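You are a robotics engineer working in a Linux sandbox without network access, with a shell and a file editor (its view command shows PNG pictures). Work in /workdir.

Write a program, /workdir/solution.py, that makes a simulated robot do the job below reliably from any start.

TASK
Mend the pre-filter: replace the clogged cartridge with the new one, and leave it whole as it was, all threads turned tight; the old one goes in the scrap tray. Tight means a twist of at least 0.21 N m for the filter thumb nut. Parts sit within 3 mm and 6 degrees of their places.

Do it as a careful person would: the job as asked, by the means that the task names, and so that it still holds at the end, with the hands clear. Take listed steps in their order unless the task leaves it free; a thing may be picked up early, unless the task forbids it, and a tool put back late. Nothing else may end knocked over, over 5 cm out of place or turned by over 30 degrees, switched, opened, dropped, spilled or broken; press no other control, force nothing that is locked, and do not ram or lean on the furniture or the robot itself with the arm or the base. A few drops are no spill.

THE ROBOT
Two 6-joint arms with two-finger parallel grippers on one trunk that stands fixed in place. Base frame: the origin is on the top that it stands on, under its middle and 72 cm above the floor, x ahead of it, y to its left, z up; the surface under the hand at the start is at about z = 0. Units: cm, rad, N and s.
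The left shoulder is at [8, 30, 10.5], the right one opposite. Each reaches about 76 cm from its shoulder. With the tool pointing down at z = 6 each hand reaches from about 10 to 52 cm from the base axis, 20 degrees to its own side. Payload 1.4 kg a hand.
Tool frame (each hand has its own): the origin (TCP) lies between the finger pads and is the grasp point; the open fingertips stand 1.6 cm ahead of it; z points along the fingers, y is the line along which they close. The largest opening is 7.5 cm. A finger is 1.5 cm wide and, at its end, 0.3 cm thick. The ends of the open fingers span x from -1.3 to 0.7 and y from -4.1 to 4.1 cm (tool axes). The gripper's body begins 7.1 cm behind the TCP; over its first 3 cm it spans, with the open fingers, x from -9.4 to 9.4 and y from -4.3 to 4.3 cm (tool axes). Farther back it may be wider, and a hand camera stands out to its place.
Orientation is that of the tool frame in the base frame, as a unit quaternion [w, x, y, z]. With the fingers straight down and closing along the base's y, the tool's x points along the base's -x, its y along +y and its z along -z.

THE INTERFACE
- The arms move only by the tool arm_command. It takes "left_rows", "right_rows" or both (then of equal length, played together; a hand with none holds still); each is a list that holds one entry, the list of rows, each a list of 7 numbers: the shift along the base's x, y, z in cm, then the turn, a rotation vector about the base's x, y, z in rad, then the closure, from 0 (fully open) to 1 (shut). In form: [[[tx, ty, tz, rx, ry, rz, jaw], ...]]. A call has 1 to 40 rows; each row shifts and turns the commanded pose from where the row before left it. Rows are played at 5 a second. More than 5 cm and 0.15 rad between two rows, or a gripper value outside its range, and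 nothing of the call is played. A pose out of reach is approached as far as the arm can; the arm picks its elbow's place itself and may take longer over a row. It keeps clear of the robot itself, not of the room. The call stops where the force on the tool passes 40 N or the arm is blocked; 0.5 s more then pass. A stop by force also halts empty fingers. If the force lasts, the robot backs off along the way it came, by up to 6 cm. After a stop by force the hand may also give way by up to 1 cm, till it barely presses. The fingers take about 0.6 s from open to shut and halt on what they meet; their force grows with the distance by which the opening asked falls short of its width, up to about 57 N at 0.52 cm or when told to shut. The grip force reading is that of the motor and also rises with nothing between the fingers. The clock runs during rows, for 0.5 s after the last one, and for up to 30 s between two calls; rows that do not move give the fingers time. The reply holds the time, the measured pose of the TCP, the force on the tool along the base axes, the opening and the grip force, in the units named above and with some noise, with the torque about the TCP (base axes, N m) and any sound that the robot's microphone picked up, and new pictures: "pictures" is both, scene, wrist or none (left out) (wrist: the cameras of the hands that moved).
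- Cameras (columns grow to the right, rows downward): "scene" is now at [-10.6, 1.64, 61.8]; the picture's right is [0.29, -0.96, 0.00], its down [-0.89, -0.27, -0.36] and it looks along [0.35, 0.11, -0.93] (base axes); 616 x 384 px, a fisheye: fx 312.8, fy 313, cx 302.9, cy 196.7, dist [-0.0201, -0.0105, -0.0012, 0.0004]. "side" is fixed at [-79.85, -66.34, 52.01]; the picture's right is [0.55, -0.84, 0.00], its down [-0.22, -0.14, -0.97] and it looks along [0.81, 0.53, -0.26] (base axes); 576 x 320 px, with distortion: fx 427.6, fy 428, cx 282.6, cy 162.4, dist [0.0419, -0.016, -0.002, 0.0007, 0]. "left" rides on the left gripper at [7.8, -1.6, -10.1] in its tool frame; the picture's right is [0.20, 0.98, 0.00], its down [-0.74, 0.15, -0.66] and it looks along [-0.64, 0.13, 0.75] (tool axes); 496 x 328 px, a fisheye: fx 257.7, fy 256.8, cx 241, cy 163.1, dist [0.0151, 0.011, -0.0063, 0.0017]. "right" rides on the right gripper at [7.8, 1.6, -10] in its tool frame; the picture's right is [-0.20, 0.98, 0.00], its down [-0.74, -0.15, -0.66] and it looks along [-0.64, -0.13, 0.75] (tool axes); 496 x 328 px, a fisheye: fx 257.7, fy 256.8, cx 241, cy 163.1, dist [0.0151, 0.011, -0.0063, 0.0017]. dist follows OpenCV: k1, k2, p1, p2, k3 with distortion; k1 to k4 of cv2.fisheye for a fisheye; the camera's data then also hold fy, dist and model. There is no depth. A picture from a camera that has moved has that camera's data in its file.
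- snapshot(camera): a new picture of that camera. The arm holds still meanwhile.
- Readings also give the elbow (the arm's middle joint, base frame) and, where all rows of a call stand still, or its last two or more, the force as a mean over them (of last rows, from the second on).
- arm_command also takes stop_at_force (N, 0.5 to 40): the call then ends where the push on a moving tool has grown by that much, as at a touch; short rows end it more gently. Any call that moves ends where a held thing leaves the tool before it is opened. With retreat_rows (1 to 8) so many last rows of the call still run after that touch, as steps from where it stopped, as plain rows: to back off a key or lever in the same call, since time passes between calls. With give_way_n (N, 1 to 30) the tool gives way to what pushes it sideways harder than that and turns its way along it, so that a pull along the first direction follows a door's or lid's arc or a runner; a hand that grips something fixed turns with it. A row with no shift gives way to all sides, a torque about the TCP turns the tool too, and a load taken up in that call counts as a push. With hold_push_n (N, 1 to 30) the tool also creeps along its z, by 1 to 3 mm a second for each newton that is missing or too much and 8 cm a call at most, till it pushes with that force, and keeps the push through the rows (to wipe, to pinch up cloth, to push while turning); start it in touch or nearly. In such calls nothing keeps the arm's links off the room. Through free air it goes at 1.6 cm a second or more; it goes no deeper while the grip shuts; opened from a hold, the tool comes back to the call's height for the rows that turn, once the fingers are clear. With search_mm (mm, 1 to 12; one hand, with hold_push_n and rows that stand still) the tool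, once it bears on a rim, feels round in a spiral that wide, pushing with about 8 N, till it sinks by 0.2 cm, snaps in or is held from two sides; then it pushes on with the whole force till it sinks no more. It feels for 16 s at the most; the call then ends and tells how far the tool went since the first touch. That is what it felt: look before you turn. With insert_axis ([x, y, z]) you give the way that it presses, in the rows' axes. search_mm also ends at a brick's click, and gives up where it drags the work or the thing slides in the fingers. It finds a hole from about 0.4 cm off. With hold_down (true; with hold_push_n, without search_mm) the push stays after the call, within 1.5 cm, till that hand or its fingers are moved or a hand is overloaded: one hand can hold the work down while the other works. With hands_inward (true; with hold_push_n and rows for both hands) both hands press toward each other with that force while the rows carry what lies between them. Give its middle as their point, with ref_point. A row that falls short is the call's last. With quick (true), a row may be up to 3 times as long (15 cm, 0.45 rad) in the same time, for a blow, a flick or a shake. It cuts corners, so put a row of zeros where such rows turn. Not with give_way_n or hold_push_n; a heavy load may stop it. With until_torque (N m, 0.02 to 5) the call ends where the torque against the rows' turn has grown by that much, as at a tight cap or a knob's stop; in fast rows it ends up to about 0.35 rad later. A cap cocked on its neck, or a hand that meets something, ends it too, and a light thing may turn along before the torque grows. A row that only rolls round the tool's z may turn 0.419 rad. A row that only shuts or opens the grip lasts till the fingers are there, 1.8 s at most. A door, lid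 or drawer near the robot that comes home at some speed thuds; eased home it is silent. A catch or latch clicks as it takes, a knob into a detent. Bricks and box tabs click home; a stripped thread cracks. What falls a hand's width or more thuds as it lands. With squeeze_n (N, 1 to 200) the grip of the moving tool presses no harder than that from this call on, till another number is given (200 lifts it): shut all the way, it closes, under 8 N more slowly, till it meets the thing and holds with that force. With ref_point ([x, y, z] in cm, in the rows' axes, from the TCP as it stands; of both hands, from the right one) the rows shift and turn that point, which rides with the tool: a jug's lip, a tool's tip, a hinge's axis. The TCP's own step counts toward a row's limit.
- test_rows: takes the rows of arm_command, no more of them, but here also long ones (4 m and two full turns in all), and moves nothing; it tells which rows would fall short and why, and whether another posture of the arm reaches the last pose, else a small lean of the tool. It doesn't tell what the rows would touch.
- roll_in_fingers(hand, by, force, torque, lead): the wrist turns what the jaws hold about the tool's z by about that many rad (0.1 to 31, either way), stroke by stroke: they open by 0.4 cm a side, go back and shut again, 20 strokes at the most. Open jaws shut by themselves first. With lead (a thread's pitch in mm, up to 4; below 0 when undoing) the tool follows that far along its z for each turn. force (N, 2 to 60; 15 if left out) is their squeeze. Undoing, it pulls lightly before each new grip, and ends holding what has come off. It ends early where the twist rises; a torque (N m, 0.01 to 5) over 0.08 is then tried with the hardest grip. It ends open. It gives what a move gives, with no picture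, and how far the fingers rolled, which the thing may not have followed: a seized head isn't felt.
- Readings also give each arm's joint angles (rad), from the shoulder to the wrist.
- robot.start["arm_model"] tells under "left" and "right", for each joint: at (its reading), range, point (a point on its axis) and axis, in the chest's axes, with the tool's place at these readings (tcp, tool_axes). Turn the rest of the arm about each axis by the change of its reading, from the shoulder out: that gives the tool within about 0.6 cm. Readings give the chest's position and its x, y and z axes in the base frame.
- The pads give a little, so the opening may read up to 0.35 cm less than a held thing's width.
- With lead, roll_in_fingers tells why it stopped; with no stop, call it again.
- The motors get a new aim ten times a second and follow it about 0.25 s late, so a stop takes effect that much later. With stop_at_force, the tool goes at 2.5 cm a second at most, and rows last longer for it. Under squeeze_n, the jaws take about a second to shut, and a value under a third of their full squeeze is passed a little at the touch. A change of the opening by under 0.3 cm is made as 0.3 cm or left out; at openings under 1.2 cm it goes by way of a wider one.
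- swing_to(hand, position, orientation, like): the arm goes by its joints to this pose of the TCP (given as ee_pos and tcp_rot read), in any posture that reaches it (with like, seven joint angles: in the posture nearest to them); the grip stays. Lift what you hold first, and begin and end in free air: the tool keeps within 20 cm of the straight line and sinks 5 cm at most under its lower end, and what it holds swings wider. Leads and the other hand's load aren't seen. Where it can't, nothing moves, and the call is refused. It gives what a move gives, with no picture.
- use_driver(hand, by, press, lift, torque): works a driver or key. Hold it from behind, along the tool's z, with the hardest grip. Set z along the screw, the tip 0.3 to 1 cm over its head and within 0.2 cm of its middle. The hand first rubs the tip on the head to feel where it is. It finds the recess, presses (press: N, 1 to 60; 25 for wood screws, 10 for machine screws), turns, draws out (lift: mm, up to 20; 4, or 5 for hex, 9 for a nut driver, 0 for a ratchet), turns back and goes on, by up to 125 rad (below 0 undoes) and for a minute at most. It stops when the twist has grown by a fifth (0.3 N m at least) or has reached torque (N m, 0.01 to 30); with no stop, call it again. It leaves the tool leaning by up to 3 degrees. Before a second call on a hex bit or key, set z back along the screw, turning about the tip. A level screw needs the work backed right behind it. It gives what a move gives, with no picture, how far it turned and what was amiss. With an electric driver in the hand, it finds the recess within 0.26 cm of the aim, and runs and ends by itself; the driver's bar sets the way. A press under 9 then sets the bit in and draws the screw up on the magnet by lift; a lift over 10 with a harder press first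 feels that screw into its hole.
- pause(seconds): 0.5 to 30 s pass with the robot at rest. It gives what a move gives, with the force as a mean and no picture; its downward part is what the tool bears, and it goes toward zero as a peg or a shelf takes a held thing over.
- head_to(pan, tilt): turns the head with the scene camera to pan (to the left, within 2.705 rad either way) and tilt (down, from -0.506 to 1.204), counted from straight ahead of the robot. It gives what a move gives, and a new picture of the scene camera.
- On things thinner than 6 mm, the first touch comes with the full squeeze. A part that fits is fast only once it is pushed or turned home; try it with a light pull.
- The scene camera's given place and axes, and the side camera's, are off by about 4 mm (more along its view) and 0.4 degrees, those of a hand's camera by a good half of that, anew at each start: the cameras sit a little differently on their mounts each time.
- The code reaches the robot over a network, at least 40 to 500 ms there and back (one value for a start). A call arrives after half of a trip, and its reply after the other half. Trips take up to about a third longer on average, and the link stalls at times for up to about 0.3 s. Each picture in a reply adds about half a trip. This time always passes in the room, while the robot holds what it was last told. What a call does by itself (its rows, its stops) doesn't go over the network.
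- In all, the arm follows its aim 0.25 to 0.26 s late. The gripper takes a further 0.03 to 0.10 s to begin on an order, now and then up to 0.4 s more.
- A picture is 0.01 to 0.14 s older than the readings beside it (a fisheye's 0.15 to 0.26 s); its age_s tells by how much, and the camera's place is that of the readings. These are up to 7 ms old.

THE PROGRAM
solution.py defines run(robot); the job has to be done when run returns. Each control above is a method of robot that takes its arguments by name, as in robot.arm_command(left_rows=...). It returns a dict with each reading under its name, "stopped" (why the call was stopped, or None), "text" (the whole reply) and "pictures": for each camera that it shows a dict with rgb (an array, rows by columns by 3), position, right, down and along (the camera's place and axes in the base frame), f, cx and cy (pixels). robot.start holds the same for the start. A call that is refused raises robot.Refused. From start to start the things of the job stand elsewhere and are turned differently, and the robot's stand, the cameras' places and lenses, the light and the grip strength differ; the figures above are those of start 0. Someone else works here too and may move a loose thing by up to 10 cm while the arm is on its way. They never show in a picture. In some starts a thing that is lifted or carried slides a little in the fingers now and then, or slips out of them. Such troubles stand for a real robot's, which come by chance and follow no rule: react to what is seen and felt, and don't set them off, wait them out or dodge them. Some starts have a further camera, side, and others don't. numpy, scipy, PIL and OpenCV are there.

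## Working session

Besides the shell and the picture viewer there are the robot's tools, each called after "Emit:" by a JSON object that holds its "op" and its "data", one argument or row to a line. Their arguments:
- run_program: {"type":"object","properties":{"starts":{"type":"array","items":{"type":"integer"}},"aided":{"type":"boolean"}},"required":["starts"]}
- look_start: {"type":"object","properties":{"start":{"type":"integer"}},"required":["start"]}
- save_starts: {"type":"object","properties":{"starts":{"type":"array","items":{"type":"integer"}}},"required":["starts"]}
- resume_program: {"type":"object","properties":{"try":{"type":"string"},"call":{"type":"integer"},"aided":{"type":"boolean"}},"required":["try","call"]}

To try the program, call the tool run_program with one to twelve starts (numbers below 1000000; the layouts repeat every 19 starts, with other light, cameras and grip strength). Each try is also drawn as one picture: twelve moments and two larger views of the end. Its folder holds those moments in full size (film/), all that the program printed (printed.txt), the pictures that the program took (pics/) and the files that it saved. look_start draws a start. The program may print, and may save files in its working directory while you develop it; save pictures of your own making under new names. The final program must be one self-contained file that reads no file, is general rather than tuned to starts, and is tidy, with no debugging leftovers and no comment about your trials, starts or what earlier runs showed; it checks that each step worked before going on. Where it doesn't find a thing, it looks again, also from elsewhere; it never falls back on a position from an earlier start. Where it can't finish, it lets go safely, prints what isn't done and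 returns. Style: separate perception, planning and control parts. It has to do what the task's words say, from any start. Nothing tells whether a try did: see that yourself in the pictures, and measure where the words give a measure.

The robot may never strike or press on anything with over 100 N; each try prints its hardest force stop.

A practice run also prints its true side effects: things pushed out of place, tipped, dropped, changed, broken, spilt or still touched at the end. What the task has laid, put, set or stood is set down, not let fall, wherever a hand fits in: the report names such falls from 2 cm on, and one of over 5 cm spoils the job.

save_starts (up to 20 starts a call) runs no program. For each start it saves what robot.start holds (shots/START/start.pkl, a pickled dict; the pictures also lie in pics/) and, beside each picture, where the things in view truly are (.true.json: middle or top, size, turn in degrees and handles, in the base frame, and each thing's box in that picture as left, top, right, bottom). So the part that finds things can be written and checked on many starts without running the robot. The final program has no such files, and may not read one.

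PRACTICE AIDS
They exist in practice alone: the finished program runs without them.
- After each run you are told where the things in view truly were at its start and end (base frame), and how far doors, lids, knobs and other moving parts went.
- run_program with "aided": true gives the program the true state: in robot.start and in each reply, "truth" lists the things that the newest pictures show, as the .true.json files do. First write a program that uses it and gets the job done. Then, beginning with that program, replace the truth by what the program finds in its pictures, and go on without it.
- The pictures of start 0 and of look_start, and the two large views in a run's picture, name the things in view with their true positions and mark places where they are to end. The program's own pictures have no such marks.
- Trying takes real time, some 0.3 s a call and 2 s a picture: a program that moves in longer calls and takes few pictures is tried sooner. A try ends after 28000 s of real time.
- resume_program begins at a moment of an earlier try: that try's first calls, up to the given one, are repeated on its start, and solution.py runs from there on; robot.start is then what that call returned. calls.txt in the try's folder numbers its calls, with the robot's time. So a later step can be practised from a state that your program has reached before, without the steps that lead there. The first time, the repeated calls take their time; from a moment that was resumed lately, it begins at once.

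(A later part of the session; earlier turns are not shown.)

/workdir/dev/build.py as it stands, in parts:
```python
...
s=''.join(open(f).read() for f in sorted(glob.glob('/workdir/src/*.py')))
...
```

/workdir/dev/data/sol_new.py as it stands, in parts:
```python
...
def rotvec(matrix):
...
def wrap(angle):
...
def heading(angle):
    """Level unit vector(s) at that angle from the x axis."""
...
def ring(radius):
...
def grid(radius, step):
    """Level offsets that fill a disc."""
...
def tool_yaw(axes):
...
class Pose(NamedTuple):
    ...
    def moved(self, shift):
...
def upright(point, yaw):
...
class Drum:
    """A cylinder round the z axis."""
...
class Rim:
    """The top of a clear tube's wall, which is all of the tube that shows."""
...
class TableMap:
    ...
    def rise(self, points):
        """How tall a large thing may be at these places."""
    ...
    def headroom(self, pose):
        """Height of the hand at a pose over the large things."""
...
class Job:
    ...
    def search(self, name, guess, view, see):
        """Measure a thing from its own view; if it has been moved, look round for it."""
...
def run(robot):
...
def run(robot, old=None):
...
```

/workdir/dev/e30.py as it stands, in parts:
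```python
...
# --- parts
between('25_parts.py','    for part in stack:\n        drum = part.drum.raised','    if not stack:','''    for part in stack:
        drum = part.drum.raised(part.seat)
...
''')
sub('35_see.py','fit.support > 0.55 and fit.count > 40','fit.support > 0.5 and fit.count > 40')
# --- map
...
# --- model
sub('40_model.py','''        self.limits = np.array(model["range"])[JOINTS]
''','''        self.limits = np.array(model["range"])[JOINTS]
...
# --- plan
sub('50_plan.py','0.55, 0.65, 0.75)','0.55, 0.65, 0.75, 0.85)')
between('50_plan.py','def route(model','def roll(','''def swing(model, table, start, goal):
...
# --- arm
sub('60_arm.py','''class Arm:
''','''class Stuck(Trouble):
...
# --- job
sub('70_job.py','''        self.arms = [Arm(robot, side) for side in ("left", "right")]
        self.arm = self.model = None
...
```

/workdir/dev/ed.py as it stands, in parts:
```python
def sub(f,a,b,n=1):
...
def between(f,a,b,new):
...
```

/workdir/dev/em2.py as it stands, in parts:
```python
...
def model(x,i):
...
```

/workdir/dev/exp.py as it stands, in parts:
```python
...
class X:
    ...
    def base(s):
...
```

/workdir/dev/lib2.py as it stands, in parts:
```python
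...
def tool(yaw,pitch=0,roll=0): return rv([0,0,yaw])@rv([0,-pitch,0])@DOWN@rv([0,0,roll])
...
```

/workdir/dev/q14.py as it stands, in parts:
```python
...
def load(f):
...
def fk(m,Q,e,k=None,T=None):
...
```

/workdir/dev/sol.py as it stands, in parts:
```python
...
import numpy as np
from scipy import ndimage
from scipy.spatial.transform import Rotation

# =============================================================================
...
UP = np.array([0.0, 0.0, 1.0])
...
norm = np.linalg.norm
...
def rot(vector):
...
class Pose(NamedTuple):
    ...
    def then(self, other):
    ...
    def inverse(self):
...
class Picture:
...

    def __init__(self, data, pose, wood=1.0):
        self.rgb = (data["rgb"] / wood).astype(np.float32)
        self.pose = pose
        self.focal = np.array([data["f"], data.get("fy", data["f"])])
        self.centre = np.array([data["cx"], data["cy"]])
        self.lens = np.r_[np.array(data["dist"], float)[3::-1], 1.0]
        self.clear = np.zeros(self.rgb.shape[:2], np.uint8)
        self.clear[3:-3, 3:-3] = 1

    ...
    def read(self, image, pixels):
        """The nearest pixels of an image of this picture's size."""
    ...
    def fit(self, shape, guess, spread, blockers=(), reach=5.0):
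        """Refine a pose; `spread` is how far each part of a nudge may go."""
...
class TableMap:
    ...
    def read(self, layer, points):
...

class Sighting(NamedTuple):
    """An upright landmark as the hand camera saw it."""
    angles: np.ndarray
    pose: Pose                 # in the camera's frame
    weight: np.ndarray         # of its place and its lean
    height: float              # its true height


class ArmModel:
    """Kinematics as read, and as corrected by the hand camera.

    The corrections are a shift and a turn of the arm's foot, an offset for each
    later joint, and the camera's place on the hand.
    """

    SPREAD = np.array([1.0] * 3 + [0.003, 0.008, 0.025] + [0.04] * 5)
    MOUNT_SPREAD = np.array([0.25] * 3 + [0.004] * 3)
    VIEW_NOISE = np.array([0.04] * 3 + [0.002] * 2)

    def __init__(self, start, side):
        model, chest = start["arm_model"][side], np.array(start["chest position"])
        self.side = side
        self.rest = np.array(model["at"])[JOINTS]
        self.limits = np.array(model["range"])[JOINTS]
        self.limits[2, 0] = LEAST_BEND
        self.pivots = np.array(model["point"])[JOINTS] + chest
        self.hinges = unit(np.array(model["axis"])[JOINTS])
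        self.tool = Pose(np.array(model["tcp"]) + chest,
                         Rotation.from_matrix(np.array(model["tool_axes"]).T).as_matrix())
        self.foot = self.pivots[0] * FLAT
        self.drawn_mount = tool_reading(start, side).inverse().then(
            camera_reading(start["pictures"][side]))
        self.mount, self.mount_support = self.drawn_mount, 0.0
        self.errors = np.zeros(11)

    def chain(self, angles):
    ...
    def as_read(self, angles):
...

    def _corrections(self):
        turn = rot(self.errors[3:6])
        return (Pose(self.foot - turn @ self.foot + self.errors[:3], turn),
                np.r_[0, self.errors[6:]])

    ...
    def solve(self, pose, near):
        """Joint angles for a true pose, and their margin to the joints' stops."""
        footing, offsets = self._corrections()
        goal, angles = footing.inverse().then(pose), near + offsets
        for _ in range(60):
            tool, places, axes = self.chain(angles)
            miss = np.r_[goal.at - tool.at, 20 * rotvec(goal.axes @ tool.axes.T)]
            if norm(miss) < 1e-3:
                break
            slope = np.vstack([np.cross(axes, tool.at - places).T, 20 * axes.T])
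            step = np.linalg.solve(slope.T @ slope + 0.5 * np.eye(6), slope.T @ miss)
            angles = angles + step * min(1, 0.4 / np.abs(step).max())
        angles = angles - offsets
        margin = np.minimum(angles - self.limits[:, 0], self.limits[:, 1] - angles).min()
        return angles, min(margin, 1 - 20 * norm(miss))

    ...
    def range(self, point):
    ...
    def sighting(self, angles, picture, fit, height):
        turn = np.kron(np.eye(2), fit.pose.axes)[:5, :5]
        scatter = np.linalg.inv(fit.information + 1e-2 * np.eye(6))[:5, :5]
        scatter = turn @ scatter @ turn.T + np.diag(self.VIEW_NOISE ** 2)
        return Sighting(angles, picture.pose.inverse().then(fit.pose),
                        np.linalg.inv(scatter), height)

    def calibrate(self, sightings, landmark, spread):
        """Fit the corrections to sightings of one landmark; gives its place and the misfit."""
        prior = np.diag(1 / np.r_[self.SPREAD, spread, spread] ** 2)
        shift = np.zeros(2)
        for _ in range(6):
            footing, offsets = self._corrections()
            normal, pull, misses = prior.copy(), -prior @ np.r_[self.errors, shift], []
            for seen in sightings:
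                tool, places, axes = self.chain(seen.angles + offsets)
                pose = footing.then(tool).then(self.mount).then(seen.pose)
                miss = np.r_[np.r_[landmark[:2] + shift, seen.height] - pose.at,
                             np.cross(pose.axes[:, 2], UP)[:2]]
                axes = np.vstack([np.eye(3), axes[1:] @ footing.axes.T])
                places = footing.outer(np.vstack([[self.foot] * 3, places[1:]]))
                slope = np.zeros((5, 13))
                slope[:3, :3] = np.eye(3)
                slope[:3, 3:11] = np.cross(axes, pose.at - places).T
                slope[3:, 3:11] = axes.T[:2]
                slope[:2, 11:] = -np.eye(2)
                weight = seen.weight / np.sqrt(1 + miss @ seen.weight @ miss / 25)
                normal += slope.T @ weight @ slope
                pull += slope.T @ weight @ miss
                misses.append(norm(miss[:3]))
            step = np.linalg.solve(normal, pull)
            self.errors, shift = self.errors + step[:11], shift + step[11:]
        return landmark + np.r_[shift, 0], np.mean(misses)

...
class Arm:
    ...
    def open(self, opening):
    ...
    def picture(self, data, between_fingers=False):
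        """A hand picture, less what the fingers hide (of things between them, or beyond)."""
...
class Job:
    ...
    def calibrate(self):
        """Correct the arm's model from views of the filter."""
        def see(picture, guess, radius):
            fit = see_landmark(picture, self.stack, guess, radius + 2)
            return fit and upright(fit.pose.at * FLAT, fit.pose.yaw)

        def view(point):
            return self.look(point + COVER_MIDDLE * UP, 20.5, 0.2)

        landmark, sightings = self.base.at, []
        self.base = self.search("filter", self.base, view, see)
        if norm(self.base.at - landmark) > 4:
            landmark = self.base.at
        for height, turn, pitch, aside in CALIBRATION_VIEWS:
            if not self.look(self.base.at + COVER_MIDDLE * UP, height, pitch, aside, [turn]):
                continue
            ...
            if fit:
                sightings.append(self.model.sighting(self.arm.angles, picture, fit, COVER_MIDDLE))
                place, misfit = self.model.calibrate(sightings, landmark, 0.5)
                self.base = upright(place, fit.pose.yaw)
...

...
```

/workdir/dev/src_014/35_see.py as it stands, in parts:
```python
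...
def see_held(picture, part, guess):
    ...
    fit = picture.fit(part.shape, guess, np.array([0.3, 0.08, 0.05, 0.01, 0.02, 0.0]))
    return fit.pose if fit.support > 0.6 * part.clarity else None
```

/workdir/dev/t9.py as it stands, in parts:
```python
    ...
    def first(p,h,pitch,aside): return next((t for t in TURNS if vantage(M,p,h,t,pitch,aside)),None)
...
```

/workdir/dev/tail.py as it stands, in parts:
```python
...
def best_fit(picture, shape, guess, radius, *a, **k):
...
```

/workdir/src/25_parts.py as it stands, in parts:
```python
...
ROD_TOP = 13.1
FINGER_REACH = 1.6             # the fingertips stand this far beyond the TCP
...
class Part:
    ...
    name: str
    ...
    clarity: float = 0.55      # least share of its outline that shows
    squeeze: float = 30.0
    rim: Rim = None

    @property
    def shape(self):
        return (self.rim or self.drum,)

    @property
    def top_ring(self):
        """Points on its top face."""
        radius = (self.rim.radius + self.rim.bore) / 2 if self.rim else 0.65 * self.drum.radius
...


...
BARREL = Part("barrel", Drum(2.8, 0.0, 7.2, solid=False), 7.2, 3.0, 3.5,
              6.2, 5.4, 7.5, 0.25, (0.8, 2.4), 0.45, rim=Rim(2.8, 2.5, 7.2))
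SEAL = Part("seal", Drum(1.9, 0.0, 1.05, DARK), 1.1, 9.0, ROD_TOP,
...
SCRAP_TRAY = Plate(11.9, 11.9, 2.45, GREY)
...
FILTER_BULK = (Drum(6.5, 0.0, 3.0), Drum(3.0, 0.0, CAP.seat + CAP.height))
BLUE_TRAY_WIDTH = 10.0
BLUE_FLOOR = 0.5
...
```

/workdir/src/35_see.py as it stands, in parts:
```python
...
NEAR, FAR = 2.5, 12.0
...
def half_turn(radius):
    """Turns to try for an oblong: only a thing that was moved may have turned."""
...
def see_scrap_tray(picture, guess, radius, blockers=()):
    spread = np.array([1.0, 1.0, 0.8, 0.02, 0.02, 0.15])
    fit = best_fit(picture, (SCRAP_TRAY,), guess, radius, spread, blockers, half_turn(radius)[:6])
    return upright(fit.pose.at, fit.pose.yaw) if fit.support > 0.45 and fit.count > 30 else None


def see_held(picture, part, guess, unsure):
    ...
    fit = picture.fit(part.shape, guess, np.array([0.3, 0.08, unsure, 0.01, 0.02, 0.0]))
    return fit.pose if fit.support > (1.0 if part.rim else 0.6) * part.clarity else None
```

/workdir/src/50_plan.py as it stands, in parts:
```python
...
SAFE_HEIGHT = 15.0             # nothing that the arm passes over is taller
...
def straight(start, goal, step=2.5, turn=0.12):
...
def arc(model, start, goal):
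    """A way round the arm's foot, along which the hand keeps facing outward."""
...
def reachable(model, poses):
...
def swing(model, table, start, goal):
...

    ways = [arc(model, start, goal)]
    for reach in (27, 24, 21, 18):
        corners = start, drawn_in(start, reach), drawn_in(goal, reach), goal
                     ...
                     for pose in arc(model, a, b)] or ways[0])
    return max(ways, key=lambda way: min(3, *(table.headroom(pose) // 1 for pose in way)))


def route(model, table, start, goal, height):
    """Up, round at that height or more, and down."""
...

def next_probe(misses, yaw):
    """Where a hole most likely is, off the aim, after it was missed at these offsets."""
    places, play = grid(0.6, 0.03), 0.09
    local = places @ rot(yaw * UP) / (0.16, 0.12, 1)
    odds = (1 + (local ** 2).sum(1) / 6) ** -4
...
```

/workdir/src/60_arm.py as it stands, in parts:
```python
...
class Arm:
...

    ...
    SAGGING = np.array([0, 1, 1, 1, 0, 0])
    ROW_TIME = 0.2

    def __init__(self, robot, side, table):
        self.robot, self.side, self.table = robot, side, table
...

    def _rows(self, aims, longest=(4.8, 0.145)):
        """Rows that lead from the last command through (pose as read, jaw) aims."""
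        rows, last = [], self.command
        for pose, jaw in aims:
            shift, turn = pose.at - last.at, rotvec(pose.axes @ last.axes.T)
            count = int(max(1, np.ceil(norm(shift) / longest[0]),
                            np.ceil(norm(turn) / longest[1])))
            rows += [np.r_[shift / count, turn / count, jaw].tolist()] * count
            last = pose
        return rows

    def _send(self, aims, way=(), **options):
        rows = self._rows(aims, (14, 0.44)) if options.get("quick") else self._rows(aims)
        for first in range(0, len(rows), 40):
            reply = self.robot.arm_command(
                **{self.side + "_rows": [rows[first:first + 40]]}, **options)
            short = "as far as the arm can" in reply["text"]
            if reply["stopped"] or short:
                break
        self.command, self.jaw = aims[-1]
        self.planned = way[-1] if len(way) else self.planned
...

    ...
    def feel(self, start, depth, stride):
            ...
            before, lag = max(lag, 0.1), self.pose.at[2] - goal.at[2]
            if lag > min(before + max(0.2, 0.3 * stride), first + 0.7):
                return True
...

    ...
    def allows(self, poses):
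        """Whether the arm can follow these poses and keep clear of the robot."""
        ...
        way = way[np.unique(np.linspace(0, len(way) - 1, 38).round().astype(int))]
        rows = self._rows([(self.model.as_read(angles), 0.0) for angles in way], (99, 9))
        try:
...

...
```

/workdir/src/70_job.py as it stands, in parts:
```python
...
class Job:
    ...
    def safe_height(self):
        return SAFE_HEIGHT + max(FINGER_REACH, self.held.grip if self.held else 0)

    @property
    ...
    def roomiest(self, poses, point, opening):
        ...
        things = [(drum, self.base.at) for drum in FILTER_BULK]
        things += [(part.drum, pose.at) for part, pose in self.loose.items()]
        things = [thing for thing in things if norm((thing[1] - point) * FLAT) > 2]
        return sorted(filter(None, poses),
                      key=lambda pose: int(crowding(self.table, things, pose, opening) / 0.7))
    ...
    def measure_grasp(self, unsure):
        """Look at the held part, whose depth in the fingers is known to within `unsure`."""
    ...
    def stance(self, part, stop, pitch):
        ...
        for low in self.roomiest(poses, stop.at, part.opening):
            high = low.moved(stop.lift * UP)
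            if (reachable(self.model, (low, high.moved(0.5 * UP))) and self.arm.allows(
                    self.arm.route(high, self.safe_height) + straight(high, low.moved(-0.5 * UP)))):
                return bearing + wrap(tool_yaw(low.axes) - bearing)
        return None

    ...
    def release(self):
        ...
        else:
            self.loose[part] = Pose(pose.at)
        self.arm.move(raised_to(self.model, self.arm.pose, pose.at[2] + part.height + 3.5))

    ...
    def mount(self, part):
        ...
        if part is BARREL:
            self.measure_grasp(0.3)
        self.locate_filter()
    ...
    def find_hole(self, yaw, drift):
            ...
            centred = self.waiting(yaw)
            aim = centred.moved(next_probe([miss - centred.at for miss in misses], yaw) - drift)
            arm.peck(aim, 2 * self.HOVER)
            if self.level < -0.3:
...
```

```bash
cd /workdir/dev; cp -r ../src src_016; cat > e17.py <<'E'
from ed import *
sub('10_base.py','from scipy import ndimage\n','from scipy import ndimage\nfrom scipy.optimize import least_squares\n')
between('40_model.py','class Sighting','    def __init__','''class Sighting(NamedTuple):
    """An upright landmark as the hand camera saw it."""
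    angles: np.ndarray
    pose: Pose                 # in the camera's frame
    scale: np.ndarray          # turns a miss of its place and its lean into standard errors
    height: float              # its true height


class ArmModel:
    """Kinematics as read, and as corrected by the hand camera.

    The errors are a shift of the TCP in the resting posture, a turn of the whole
    arm, and an offset for each joint after the first.
    """

    USUAL = np.r_[0, 0, 0.1, np.radians([0, -1.0, 0, 0.6, 0.15, 0, 0, 0])]
    SPREAD = np.r_[0.15, 0.15, 0.15, np.radians([0.25, 0.3, 0.6, 0.4, 0.5, 3.5, 2.5, 3.5])]
    MOUNT_SPREAD = np.array([0.25] * 3 + [0.004] * 3)
    VIEW_NOISE = np.array([0.04] * 3 + [0.002] * 2)

''')
sub('40_model.py','        self.errors = np.zeros(11)\n','        self.assume(self.USUAL)\n')
between('40_model.py','    def _corrections','        for _ in range(60)','''    def assume(self, errors):
        turn = rot(errors[3:6])
        self.errors, self.offsets = errors, np.r_[0, errors[6:]]
        resting = turn @ self.as_read(self.rest + self.offsets).at
        self.footing = Pose(self.tool.at + errors[:3] - resting, turn)

    def pose(self, angles):
        """The tool's true pose."""
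        return self.footing.then(self.as_read(angles + self.offsets))

    def solve(self, pose, near):
        """Joint angles for a true pose, and their margin to the joints' stops."""
        goal, angles = self.footing.inverse().then(pose), near + self.offsets
''')
sub('40_model.py','angles = angles - offsets','angles = angles - self.offsets')
between('40_model.py','        return Sighting(angles',None,'''        return Sighting(angles, picture.pose.inverse().then(fit.pose),
                        np.linalg.inv(np.linalg.cholesky(scatter)), height)

    def _miss(self, seen, landmark):
        pose = self.pose(seen.angles).then(self.mount).then(seen.pose)
        return np.r_[np.r_[landmark, seen.height] - pose.at, np.cross(pose.axes[:, 2], UP)[:2]]

    def calibrate(self, sightings, landmark):
        """Fit the errors to sightings of a landmark; gives its place and the misfit.

        The place that it was known to have counts only as long as it fits in.
        """
        def damped(misses, limit):
            return misses / (1 + misses @ misses / limit ** 2) ** 0.4

        def residuals(values):
            self.assume(values[2:])
            return np.concatenate([
                (self.errors - self.USUAL) / self.SPREAD,
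                damped((values[:2] - landmark[:2]) / 0.6, 2),
                *(damped(seen.scale @ self._miss(seen, values[:2]), 8) for seen in sightings)])

        seen = self.pose(sightings[-1].angles).then(self.mount).then(sightings[-1].pose)
        values = least_squares(residuals, np.r_[seen.at[:2], self.errors],
                               x_scale=np.r_[1, 1, self.SPREAD], ftol=1e-4, max_nfev=15).x
        self.assume(values[2:])
        misses = [norm(self._miss(seen, values[:2])[:3]) for seen in sightings]
        return np.r_[values[:2], 0], np.mean(misses)
''')
sub('70_job.py','''        if norm(self.base.at - landmark) > 4:
            landmark = self.base.at
''','')
sub('70_job.py','calibrate(sightings, landmark, 0.5)','calibrate(sightings, landmark)')
E
python e17.py; python build.py; cat > q17.py <<'E'
import pickle,glob,numpy as np,time,sys
import sol as N
from q14 import load,fk,S
np.set_printoptions(precision=2,suppress=True,linewidth=220)
def ev(m,e,et,D):
    # errors against the true-fit model over the carried poses
    Q=np.array([r['q'] for r in D['rec'] if r['name']=='barrel']); pt,Rt=fk(D['m'],Q,et)
    if e is None: P=[m.pose(q) for q in Q]; p=np.array([x.at for x in P]); R=np.array([x.axes for x in P])
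    else: p,R=fk(D['m'],Q,e)
    # tilt of a part taken upright at the first pose, at all others
    up=np.einsum('nji,j->ni',R,[0,0,1.]); upt=np.einsum('nji,j->ni',Rt,[0,0,1.]); d=upt-up
    rel=np.degrees(np.linalg.norm(d[:,None]-d[None],axis=-1).max())
    return np.abs(p-pt).max(0)*10, rel, np.degrees(np.linalg.norm(d,axis=1).max())
tot=[]
for f in sorted(glob.glob('data/kin_*.pkl')):
    D=load(f); et=pickle.load(open(f.replace('kin_','true_'),'rb'))
    m=N.ArmModel(D['start'],D['side']); m.mount=N.Pose(*D['mount'])
    sg=[N.Sighting(s[0],N.Pose(s[1],s[2]),np.linalg.inv(np.linalg.cholesky(np.linalg.inv(s[3]))),s[4]) for s in D['cal']['s']]
    lm=D['cal']['lm']+np.r_[float(sys.argv[1]) if len(sys.argv)>1 else 0,0,0]
    t=time.time()
    for k in range(1,len(sg)+1): pl,mis=m.calibrate(sg[:k],lm)
    a=ev(None,D['errors'],et,D); b=ev(m,None,et,D); tot.append((a[1],b[1],a[2],b[2],a[0][2],b[0][2]))
    print(f[9:15],f'{time.time()-t:.1f}s',len(sg),'lm',(lm-D['cal']['true'])[:2],(pl-D['cal']['true'])[:2],f'mis {mis:.2f}','old',a[0],f'{a[1]:.2f} {a[2]:.2f}','new',b[0],f'{b[1]:.2f} {b[2]:.2f}',np.degrees(m.errors[3:]-et[3:]))
print(np.mean(tot,0))
E
python q17.py
```

```text
015_20 0.7s 9 lm [0.33 0.27] [-0.02  0.1 ] mis 0.07 old [5.53 5.25 1.06] 0.76 0.53 new [2.47 1.75 0.79] 0.68 0.38 [-0.36  0.4   0.32  0.04 -0.65 -0.02 -0.1  -0.32]
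015_23 0.9s 10 lm [0.12 0.4 ] [ 0.06 -0.17] mis 0.07 old [1.68 5.11 1.39] 0.70 0.55 new [2.75 2.15 0.47] 0.10 0.12 [-0.03 -0.09  0.6   0.15 -0.17  0.02  0.12  0.2 ]
015_26 0.8s 10 lm [ 0.41 -0.41] [0.04 0.21] mis 0.08 old [5.19 8.09 2.41] 0.45 0.50 new [1.42 2.26 0.76] 0.33 0.33 [-0.1  -0.11 -0.16  0.19  0.03 -0.36 -0.1   0.1 ]
015_28 0.7s 10 lm [-0.05  0.01] [-0.23  0.29] mis 0.06 old [7.35 2.35 1.09] 0.58 0.34 new [3.85 6.15 1.35] 0.35 0.25 [-0.15 -0.1  -0.76  0.18 -0.38  0.13 -0.17 -0.47]
016_21 0.7s 10 lm [ 0.2  -0.24] [ 0.14 -0.33] mis 0.05 old [4.48 2.5  2.04] 1.51 1.23 new [3.01 3.81 1.74] 0.86 0.75 [ 0.18  0.35  0.31  0.03 -0.69  0.19  0.25  0.45]
016_22 0.7s 10 lm [0.52 0.04] [-0.18 -0.03] mis 0.08 old [11.82  5.1   0.88] 0.60 0.36 new [2.56 4.07 0.98] 0.42 0.41 [ 0.17  0.09 -0.4   0.22 -0.26 -0.26 -0.03  0.06]
016_25 0.5s 8 lm [0.45 0.21] [ 0.   -0.01] mis 0.05 old [3.44 3.9  1.21] 0.92 0.54 new [1.27 0.67 0.42] 0.37 0.22 [-0.    0.17 -0.27  0.05 -0.17 -0.03  0.18  0.27]
016_27 0.7s 10 lm [0.53 0.08] [-0.   -0.01] mis 0.07 old [4.5  2.12 0.33] 0.78 0.54 new [0.47 0.44 0.24] 0.50 0.33 [ 0.01  0.22 -0.17 -0.17 -0.23  0.16  0.19  0.25]
016_29 0.5s 7 lm [0.7  0.53] [ 0.08 -0.12] mis 0.07 old [7.94 6.55 0.22] 1.11 0.78 new [0.73 0.96 0.11] 0.45 0.27 [ 0.05  0.32  0.06 -0.1  -0.57  0.42  0.31  0.52]
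016_30 0.8s 10 lm [ 0.23 -0.01] [-0.02 -0.39] mis 0.07 old [7.42 3.2  0.73] 0.64 0.40 new [0.43 4.19 0.35] 0.42 0.31 [ 0.47  0.35  0.1  -0.46 -0.35  0.11  0.05  0.31]
016_31 0.9s 10 lm [0.88 0.46] [-0.11 -0.04] mis 0.08 old [6.92 4.2  0.45] 0.15 0.26 new [1.08 0.44 0.19] 0.11 0.15 [ 0.13 -0.07 -0.11 -0.06 -0.05 -0.12 -0.26 -0.6 ]
016_32 0.8s 10 lm [ 0.23 -0.03] [-0.2  -0.03] mis 0.07 old [4.04 3.88 0.88] 1.16 0.95 new [1.72 3.41 1.69] 0.63 0.58 [ 0.2   0.22 -0.33 -0.03 -0.44  0.08 -0.04 -0.29]
016_33 0.8s 10 lm [0.18 0.23] [-0.22 -0.06] mis 0.07 old [2.93 2.09 1.36] 0.25 0.26 new [2.47 0.38 0.65] 0.22 0.12 [ 0.3   0.02 -0.27  0.02  0.05 -0.41 -0.23 -0.29]
016_34 0.8s 10 lm [-0.27  0.33] [-0.06  0.09] mis 0.05 old [1.96 4.31 2.45] 0.72 0.77 new [1.46 2.73 2.96] 0.80 0.87 [-0.34  0.21  0.06 -0.14 -0.27 -0.08  0.08  0.24]
016_36 0.9s 10 lm [-0.78 -4.1 ] [ 0.29 -0.29] mis 0.08 old [16.45 33.86  2.31] 0.93 0.87 new [3.25 2.75 1.38] 0.44 0.48 [ 0.17  0.16  0.41 -0.14  0.17 -0.37 -0.01 -0.13]
016_38 0.8s 10 lm [0.31 0.06] [0.02 0.17] mis 0.08 old [0.72 1.85 1.44] 0.74 0.47 new [0.75 2.54 0.7 ] 0.40 0.29 [ 0.12  0.42 -0.68 -0.15 -0.27  0.08  0.37  0.4 ]
[0.75 0.44 0.58 0.37 1.27 0.92]
```

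```bash
cd /workdir/dev; cat > q18.py <<'E'
import pickle,glob,numpy as np,time,sys
import sol as N
from q14 import load,fk,S
np.set_printoptions(precision=2,suppress=True,linewidth=220)
src=open('q17.py').read(); exec(src[src.index('def ev'):src.index('tot=[]')])
DS=[(load(f),pickle.load(open(f.replace('kin_','true_'),'rb'))) for f in sorted(glob.glob('data/kin_*.pkl'))]
for sp,k in (([.25,.3,.6,.4,.5],1),([.25,.3,.6,.4,.5],.6),([.25,.3,.6,.4,.5],.35),([.2,.22,.5,.3,.35],.6),([.2,.22,.5,.3,.35],.35),([.2,.22,.5,.3,.35],.2)):
    N.ArmModel.SPREAD[3:8]=np.radians(sp); tot=[]
    for D,et in DS:
        m=N.ArmModel(D['start'],D['side']); m.mount=N.Pose(*D['mount'])
        sg=[N.Sighting(s[0],N.Pose(s[1],s[2]),k*np.linalg.inv(np.linalg.cholesky(np.linalg.inv(s[3]))),s[4]) for s in D['cal']['s']]
        for n in (3,len(sg),len(sg)): pl,mis=m.calibrate(sg[:n],D['cal']['lm'])
        b=ev(m,None,et,D); tot.append((b[1],b[2],*b[0],mis*10,*np.abs(pl-D['cal']['true'])[:2]*10))
    print(sp,k,np.mean(tot,0),np.max(tot,0))
E
python q18.py
```

```text
[0.25, 0.3, 0.6, 0.4, 0.5] 1 [0.44 0.37 1.86 2.42 0.92 0.67 1.05 1.46] [0.86 0.87 3.85 6.15 2.96 0.8  2.93 3.95]
[0.25, 0.3, 0.6, 0.4, 0.5] 0.6 [0.41 0.34 1.75 2.26 0.9  0.69 0.97 1.34] [0.7  0.73 4.51 5.95 2.22 0.82 3.13 3.75]
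[0.25, 0.3, 0.6, 0.4, 0.5] 0.35 [0.4  0.33 1.69 2.07 0.87 0.71 0.95 1.26] [0.9  0.69 4.9  5.81 2.17 0.87 3.19 3.38]
[0.2, 0.22, 0.5, 0.3, 0.35] 0.6 [0.4  0.34 1.77 2.23 0.88 0.69 1.01 1.34] [0.79 0.73 4.73 6.04 2.27 0.82 2.95 3.73]
[0.2, 0.22, 0.5, 0.3, 0.35] 0.35 [0.39 0.33 1.75 2.07 0.88 0.72 1.01 1.28] [0.94 0.73 5.   5.96 2.39 0.89 3.03 3.42]
[0.2, 0.22, 0.5, 0.3, 0.35] 0.2 [0.39 0.33 1.75 2.05 0.88 0.77 0.96 1.28] [0.98 0.76 5.02 5.86 2.31 0.97 2.89 3.23]
```

```bash
cd /workdir; grep -h "3.60 0.40 -> True" runs/01[456]_start*/printed.txt | python -c "
import sys,re
R=[]
for l in sys.stdin:
    m=re.search(r'feel \[(.*?)\].*moved \[(.*?)\] F \[(.*?)\] w (\S+)',l); p=[float(x) for x in m.group(1).split()]
    R.append((float(m.group(3).split(',')[2]),float(m.group(2).split()[2]),round(p[0]),round(p[1]),float(m.group(4))))
R.sort(); print(len(R)); print(R[:22]); print(R[-8:])"; grep -h "[0-9] 1.[02]0 -> False" runs/016_start*/printed.txt | grep -o "F \[.*\]" | awk -F, '{print $3+0}' | sort -n | tail -20 | tr '\n' ' '; grep -h " trim " runs/016_start*/printed.txt | grep -o "F [-0-9.]*" | awk '{print $2}' | sort -n | tail -20 | tr '\n' ' '
```

```text
134
[(0.5, 0.19, 20, -19, 3.43), (1.4, 1.1, 21, -19, 3.49), (1.8, 4.69, 25, -27, 3.37), (1.9, -12.49, 20, -39, 3.36), (2.0, -1.1, 23, -18, 3.35), (3.9, -16.65, 30, 39, 2.88), (3.9, -13.39, 24, -23, 3.48), (4.0, -16.47, 15, -9, 3.51), (4.4, -16.69, 30, 41, 5.62), (4.4, -15.91, 35, -44, 3.63), (4.5, -15.88, 32, -48, 3.47), (4.6, -13.75, 21, -26, 3.44), (4.7, -16.72, 33, -34, 1.7), (4.8, -12.02, 12, 63, 3.27), (4.9, -12.8, 21, -18, 3.29), (5.0, -16.42, 27, 46, 5.48), (5.0, -15.97, 20, 59, 5.54), (5.1, -16.86, 31, 11, 5.51), (5.1, -9.3, -1, -12, 3.36), (5.2, -15.85, 26, 52, 3.38), (5.3, -16.34, 27, 43, 2.88), (5.5, -16.98, 20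, 52, 5.42)]
[(10.7, -13.61, 11, 3, 1.7), (10.9, -14.27, 20, 52, 5.49), (11.0, -13.99, 1, -49, 5.46), (11.1, -15.35, 9, 49, 3.39), (11.5, -17.26, 29, 21, 1.69), (12.1, -13.21, 21, -27, 3.28), (12.3, -16.2, 16, 54, 5.37), (27.8, 14.46, 8, 12, 3.63)]
2.6 3 3.6 4.4 4.8 5.2 6.2 6.2 6.4 6.5 7.5 7.6 7.7 8.1 8.3 8.8 9.2 9.3 9.5 9.6 2.0 2.0 2.1 2.1 2.1 2.1 2.1 2.2 2.2 2.3 2.3 2.4 2.4 2.4 2.4 2.5 2.5 2.6 3.1 5.4 
```

```bash
cd /workdir/dev; cat > e18.py <<'E'
from ed import *
sub('40_model.py','np.linalg.inv(np.linalg.cholesky(scatter)), height)','np.linalg.inv(2 * np.linalg.cholesky(scatter)), height)')
sub('40_model.py','values[:2]), 8) for','values[:2]), 5) for')
between('60_arm.py','    def _rows','        for first in range','''    def _rows(self, aims, longest=(4.8, 0.145)):
        """Rows from the last command through (pose as read, jaw) aims, and where they end.

        The robot rounds each row, so the rows are rounded here and the rest carried on.
        """
        rows, last = [], self.command
        for pose, jaw in aims:
            sizes = norm(pose.at - last.at), norm(rotvec(pose.axes @ last.axes.T))
            for left in range(max(1, int(np.ceil(np.divide(sizes, longest).max()))), 0, -1):
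                shift = np.round((pose.at - last.at) / left, 2)
                turn = np.round(rotvec(pose.axes @ last.axes.T) / left, 3)
                rows.append(np.r_[shift, turn, jaw].tolist())
                last = Pose(last.at + shift, rot(turn) @ last.axes)
        return rows, last

    def _send(self, aims, way=(), **options):
        rows, end = self._rows(aims, (14, 0.44)) if options.get("quick") else self._rows(aims)
''')
sub('60_arm.py','self.command, self.jaw = aims[-1]','self.command, self.jaw = end, aims[-1][1]')
sub('60_arm.py','rows = self._rows([(self.model.as_read(angles), 0.0) for angles in way], (99, 9))','rows, _ = self._rows([(self.model.as_read(angles), 0.0) for angles in way], (99, 9))')
sub('60_arm.py','if lag > min(before + max(0.2, 0.3 * stride), first + 0.7):','if self.push > self.TOUCH and lag > min(before + max(0.2, 0.3 * stride), first + 0.7):')
sub('60_arm.py','    ROW_TIME = 0.2\n','    ROW_TIME = 0.2\n    TOUCH = 3.5                # friction alone reads as less of a push\n')
# parts
sub('25_parts.py','    squeeze: float = 30.0\n','    squeeze: float = 30.0\n    scatter: tuple = (0.16, 0.12)      # of its hole, across and along the line of the grip\n')
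sub('25_parts.py','0.45, rim=Rim(2.8, 2.5, 7.2))','0.45, 50.0, (0.24, 0.14), Rim(2.8, 2.5, 7.2))')
sub('25_parts.py','''    @property
    def top_ring''','''    @property
    def hang(self):
        """How far below the TCP it reaches at the most, after a slide in the fingers."""
        return self.height + FINGER_REACH

    @property
    def top_ring''')
sub('35_see.py','fit.support > (1.0 if part.rim else 0.6) * part.clarity','fit.support > 0.6 * part.clarity')
sub('35_see.py','''    fit = best_fit(picture, (SCRAP_TRAY,), guess, radius, spread, blockers, half_turn(radius)[:6])
    return upright(fit.pose.at, fit.pose.yaw) if fit.support > 0.45''','''    fit = best_fit(picture, (SCRAP_TRAY,), guess, radius + 3, spread, blockers, half_turn(FAR)[:6])
    return upright(fit.pose.at, fit.pose.yaw) if fit.support > 0.45''')
sub('50_plan.py','def next_probe(misses, yaw):','def next_probe(misses, yaw, scatter):')
sub('50_plan.py','grid(0.6, 0.03), 0.09','grid(0.66, 0.03), 0.09')
sub('50_plan.py','/ (0.16, 0.12, 1)','/ (*scatter, 1)')
sub('50_plan.py','''    ways = [arc(model, start, goal)]
''','''    def room(pose):
        load = min(pose.at[2], SAFE_HEIGHT) - table.rise(pose.at + ring(3.0)).max()
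        return min(3, table.headroom(pose) // 1, load // 1)

    ways = [arc(model, start, goal)]
''')
sub('50_plan.py','key=lambda way: min(3, *(table.headroom(pose) // 1 for pose in way)))','key=lambda way: min(map(room, way)))')
sub('70_job.py','''        return SAFE_HEIGHT + max(FINGER_REACH, self.held.grip if self.held else 0)
''','''        if self.held:
            return max(SAFE_HEIGHT + self.held.grip, ROD_TOP + 0.6 + self.held.hang)
        return SAFE_HEIGHT + FINGER_REACH
''')
sub('70_job.py','''            high = low.moved(stop.lift * UP)
            if (reachable(self.model, (low, high.moved(0.5 * UP))) and self.arm.allows(
                    self.arm.route(high, self.safe_height) + straight(high, low.moved(-0.5 * UP)))):
                return bearing + wrap(tool_yaw(low.axes) - bearing)
''','''            high, pressed = low.moved(stop.lift * UP), low.moved(-2 * UP - 0.6 * heading(bearing))
            if (reachable(self.model, (low, high.moved(0.5 * UP))) and self.arm.allows(
                    self.arm.route(high, self.safe_height) + straight(high, pressed))):
                return bearing + wrap(tool_yaw(low.axes) - bearing)
''')
sub('70_job.py','            self.loose[part] = Pose(pose.at)\n','            self.loose[part] = Pose(pose.at * (1, 1, abs(pose.at[2]) < 0.45))\n')
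sub('70_job.py','self.measure_grasp(0.3)','self.measure_grasp(0.1)')
sub('70_job.py','''            aim = centred.moved(next_probe([miss - centred.at for miss in misses], yaw) - drift)
''','''            probe = next_probe([miss - centred.at for miss in misses], yaw, self.held.scatter)
            aim = centred.moved(probe - drift)
''')
sub('70_job.py','''        things += [(part.drum, pose.at) for part, pose in self.loose.items()]
''','''        things += [(part.drum, pose.at) for part, pose in self.loose.items()]
        things.append((ARM_FOOT, self.model.foot))
''')
sub('25_parts.py','BLUE_TRAY_WIDTH =','ARM_FOOT = Drum(5.5, 0.0, 14.0)\nBLUE_TRAY_WIDTH =')
E
python e18.py; sed -i 's/^_wrap(ArmModel, .calibrate.*$//' tail.py; python build.py tail; grep -n "_cal2\|errors" tail.py | cut -c1-150; cat build.py
```

```text
63:_wrap(Job, 'calibrate', lambda r, j: f"err {j.model.errors[:3]} {np.degrees(j.model.errors[3:])} mount {j.model.mount.at - j.model.drawn_mount.at} 
66:def _cal2(s, v, *a):
68:ArmModel.calibrate = _cal2
import glob,sys
s=''.join(open(f).read() for f in sorted(glob.glob('/workdir/src/*.py')))
open('/workdir/dev/sol.py','w').write(s)
if len(sys.argv)>1:
    tail='' if sys.argv[1]=='final' else open(f'/workdir/dev/{sys.argv[1]}.py').read()
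    open('/workdir/solution.py','w').write(s+tail)
```

```bash
cd /workdir/dev; cp ../solution.py data/sol_new.py; cat > dry.py <<'E'
import pickle,sys,io,contextlib,importlib.util
spec=importlib.util.spec_from_file_location('S','/workdir/solution.py'); S=importlib.util.module_from_spec(spec); spec.loader.exec_module(S)
L=pickle.load(open(f'/workdir/runs/{sys.argv[1]}/log.pkl','rb'))
try: S.run(None,old=L)
except SystemExit: pass
E
python dry.py 016_start21 > ../tmp/dry.txt 2>&1; grep -n "mismatch\|Traceback\|Error\|TROUBLE\|^==" ../tmp/dry.txt | head -30; tail -3 ../tmp/dry.txt; awk 'length>100' ../dev/sol.py
```

```text
1:== #1 t=0.0 survey 
4:== #10 t=19.7 calibrate 
17:== #43 t=69.9 stow cap
28:== #64 t=95.1 take_off_nut 
29:== #64 t=95.1 unscrew 
33:!! replay mismatch 70 test_rows arm_command
35:!! replay mismatch 72 arm_command test_rows
37:Traceback (most recent call last):
72:KeyError: 'left_joint angles'
                      ~~~~~^^^^^^^^^^^^^^^^^^^^^^^^^^^^^
KeyError: 'left_joint angles'
calls 73 time 104.9
```

```bash
cd /workdir; cp solution.py dev/data/sol_017.py; head -32 tmp/dry.txt | cut -c1-170
```

```text
== #1 t=0.0 survey 
      #1 t=0.0 snapshot  taken
   #9 t=19.7 survey  -> None left base [17.4   9.36 -0.  ] 119 true [17.2  9.6  0. ] new [20.46 29.22  0.5 ] [20.5 30.   0.5] scrap [ 20.61 -20.06   0.  ] [ 20.5 -20.    
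== #10 t=19.7 calibrate 
      #12 fit r4.5 d [-0.36  0.04  0.34] s0.89 n117
      calib 1 [17.31  9.34  0.  ] misfit 0.03 mm
      calib 2 [17.37  9.26  0.  ] misfit 0.25 mm
      calib 3 [17.29  9.27  0.  ] misfit 0.43 mm
      calib 4 [17.26  9.3   0.  ] misfit 0.40 mm
      calib 5 [17.33  9.32  0.  ] misfit 0.42 mm
      calib 6 [17.36  9.32  0.  ] misfit 0.50 mm
      calib 7 [17.38  9.35  0.  ] misfit 0.50 mm
      calib 8 [17.34  9.32  0.  ] misfit 0.44 mm
      calib 9 [17.31  9.29  0.  ] misfit 0.46 mm
      calib 10 [17.3   9.29  0.  ] misfit 0.45 mm
   #42 t=69.9 calibrate  -> None err [0.01 0.   0.07] [ 0.04 -0.95  0.03  0.59  0.2   0.15  1.03  0.13] mount [-0.1  -0.19  0.37] s0.96 wood [193. 155. 101.]
== #43 t=69.9 stow cap
      #43 t=69.9 snapshot  taken
      #46 fit r2.5 d [-0.02  0.05 -0.05] s0.86 n181
   #46 t=72.4 locate_filter  -> None [17.29  9.31  0.  ] true [17.2  9.6  0. ]
   grip cap pitch 0.00 turn 0.00 from [17.29  9.31 12.4 ] to [32.98 28.93  0.  ]
   #50 t=75.9 settle [17.29  9.31 14.45] 0.12 -> None err [-0.41 -0.18  0.02]
   #51 t=78.0 shut 30.00 -> None w 1.71
      #52 t=79.6 arm_command  heard: pop
   #52 t=79.6 pick cap ([32.98 28.93  0.  ] 3.00) -> None [0.06 0.   1.96] w 1.71
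   #60 t=91.8 feel [33.04 28.93  3.56] 3.60 0.40 -> True moved [  1.81   1.38 -16.95] F [1.2, -0.7, 6.7] w 1.71
   #63 t=95.1 release  -> None ['clo', 'sea', 'bar', 'cov', 'thu'] [33.18 29.08 -0.1 ]
== #64 t=95.1 take_off_nut 
== #64 t=95.1 unscrew 
      #66 fit r2.5 d [-0.07 -0.   -0.04] s0.91 n158
   #66 t=100.6 locate_filter  -> None [17.28  9.32  0.  ] true [17.2  9.6  0. ]
   #69 t=104.1 settle [17.28  9.32 12.95] 0.12 -> None err [-0.7  -0.18  0.22]
```

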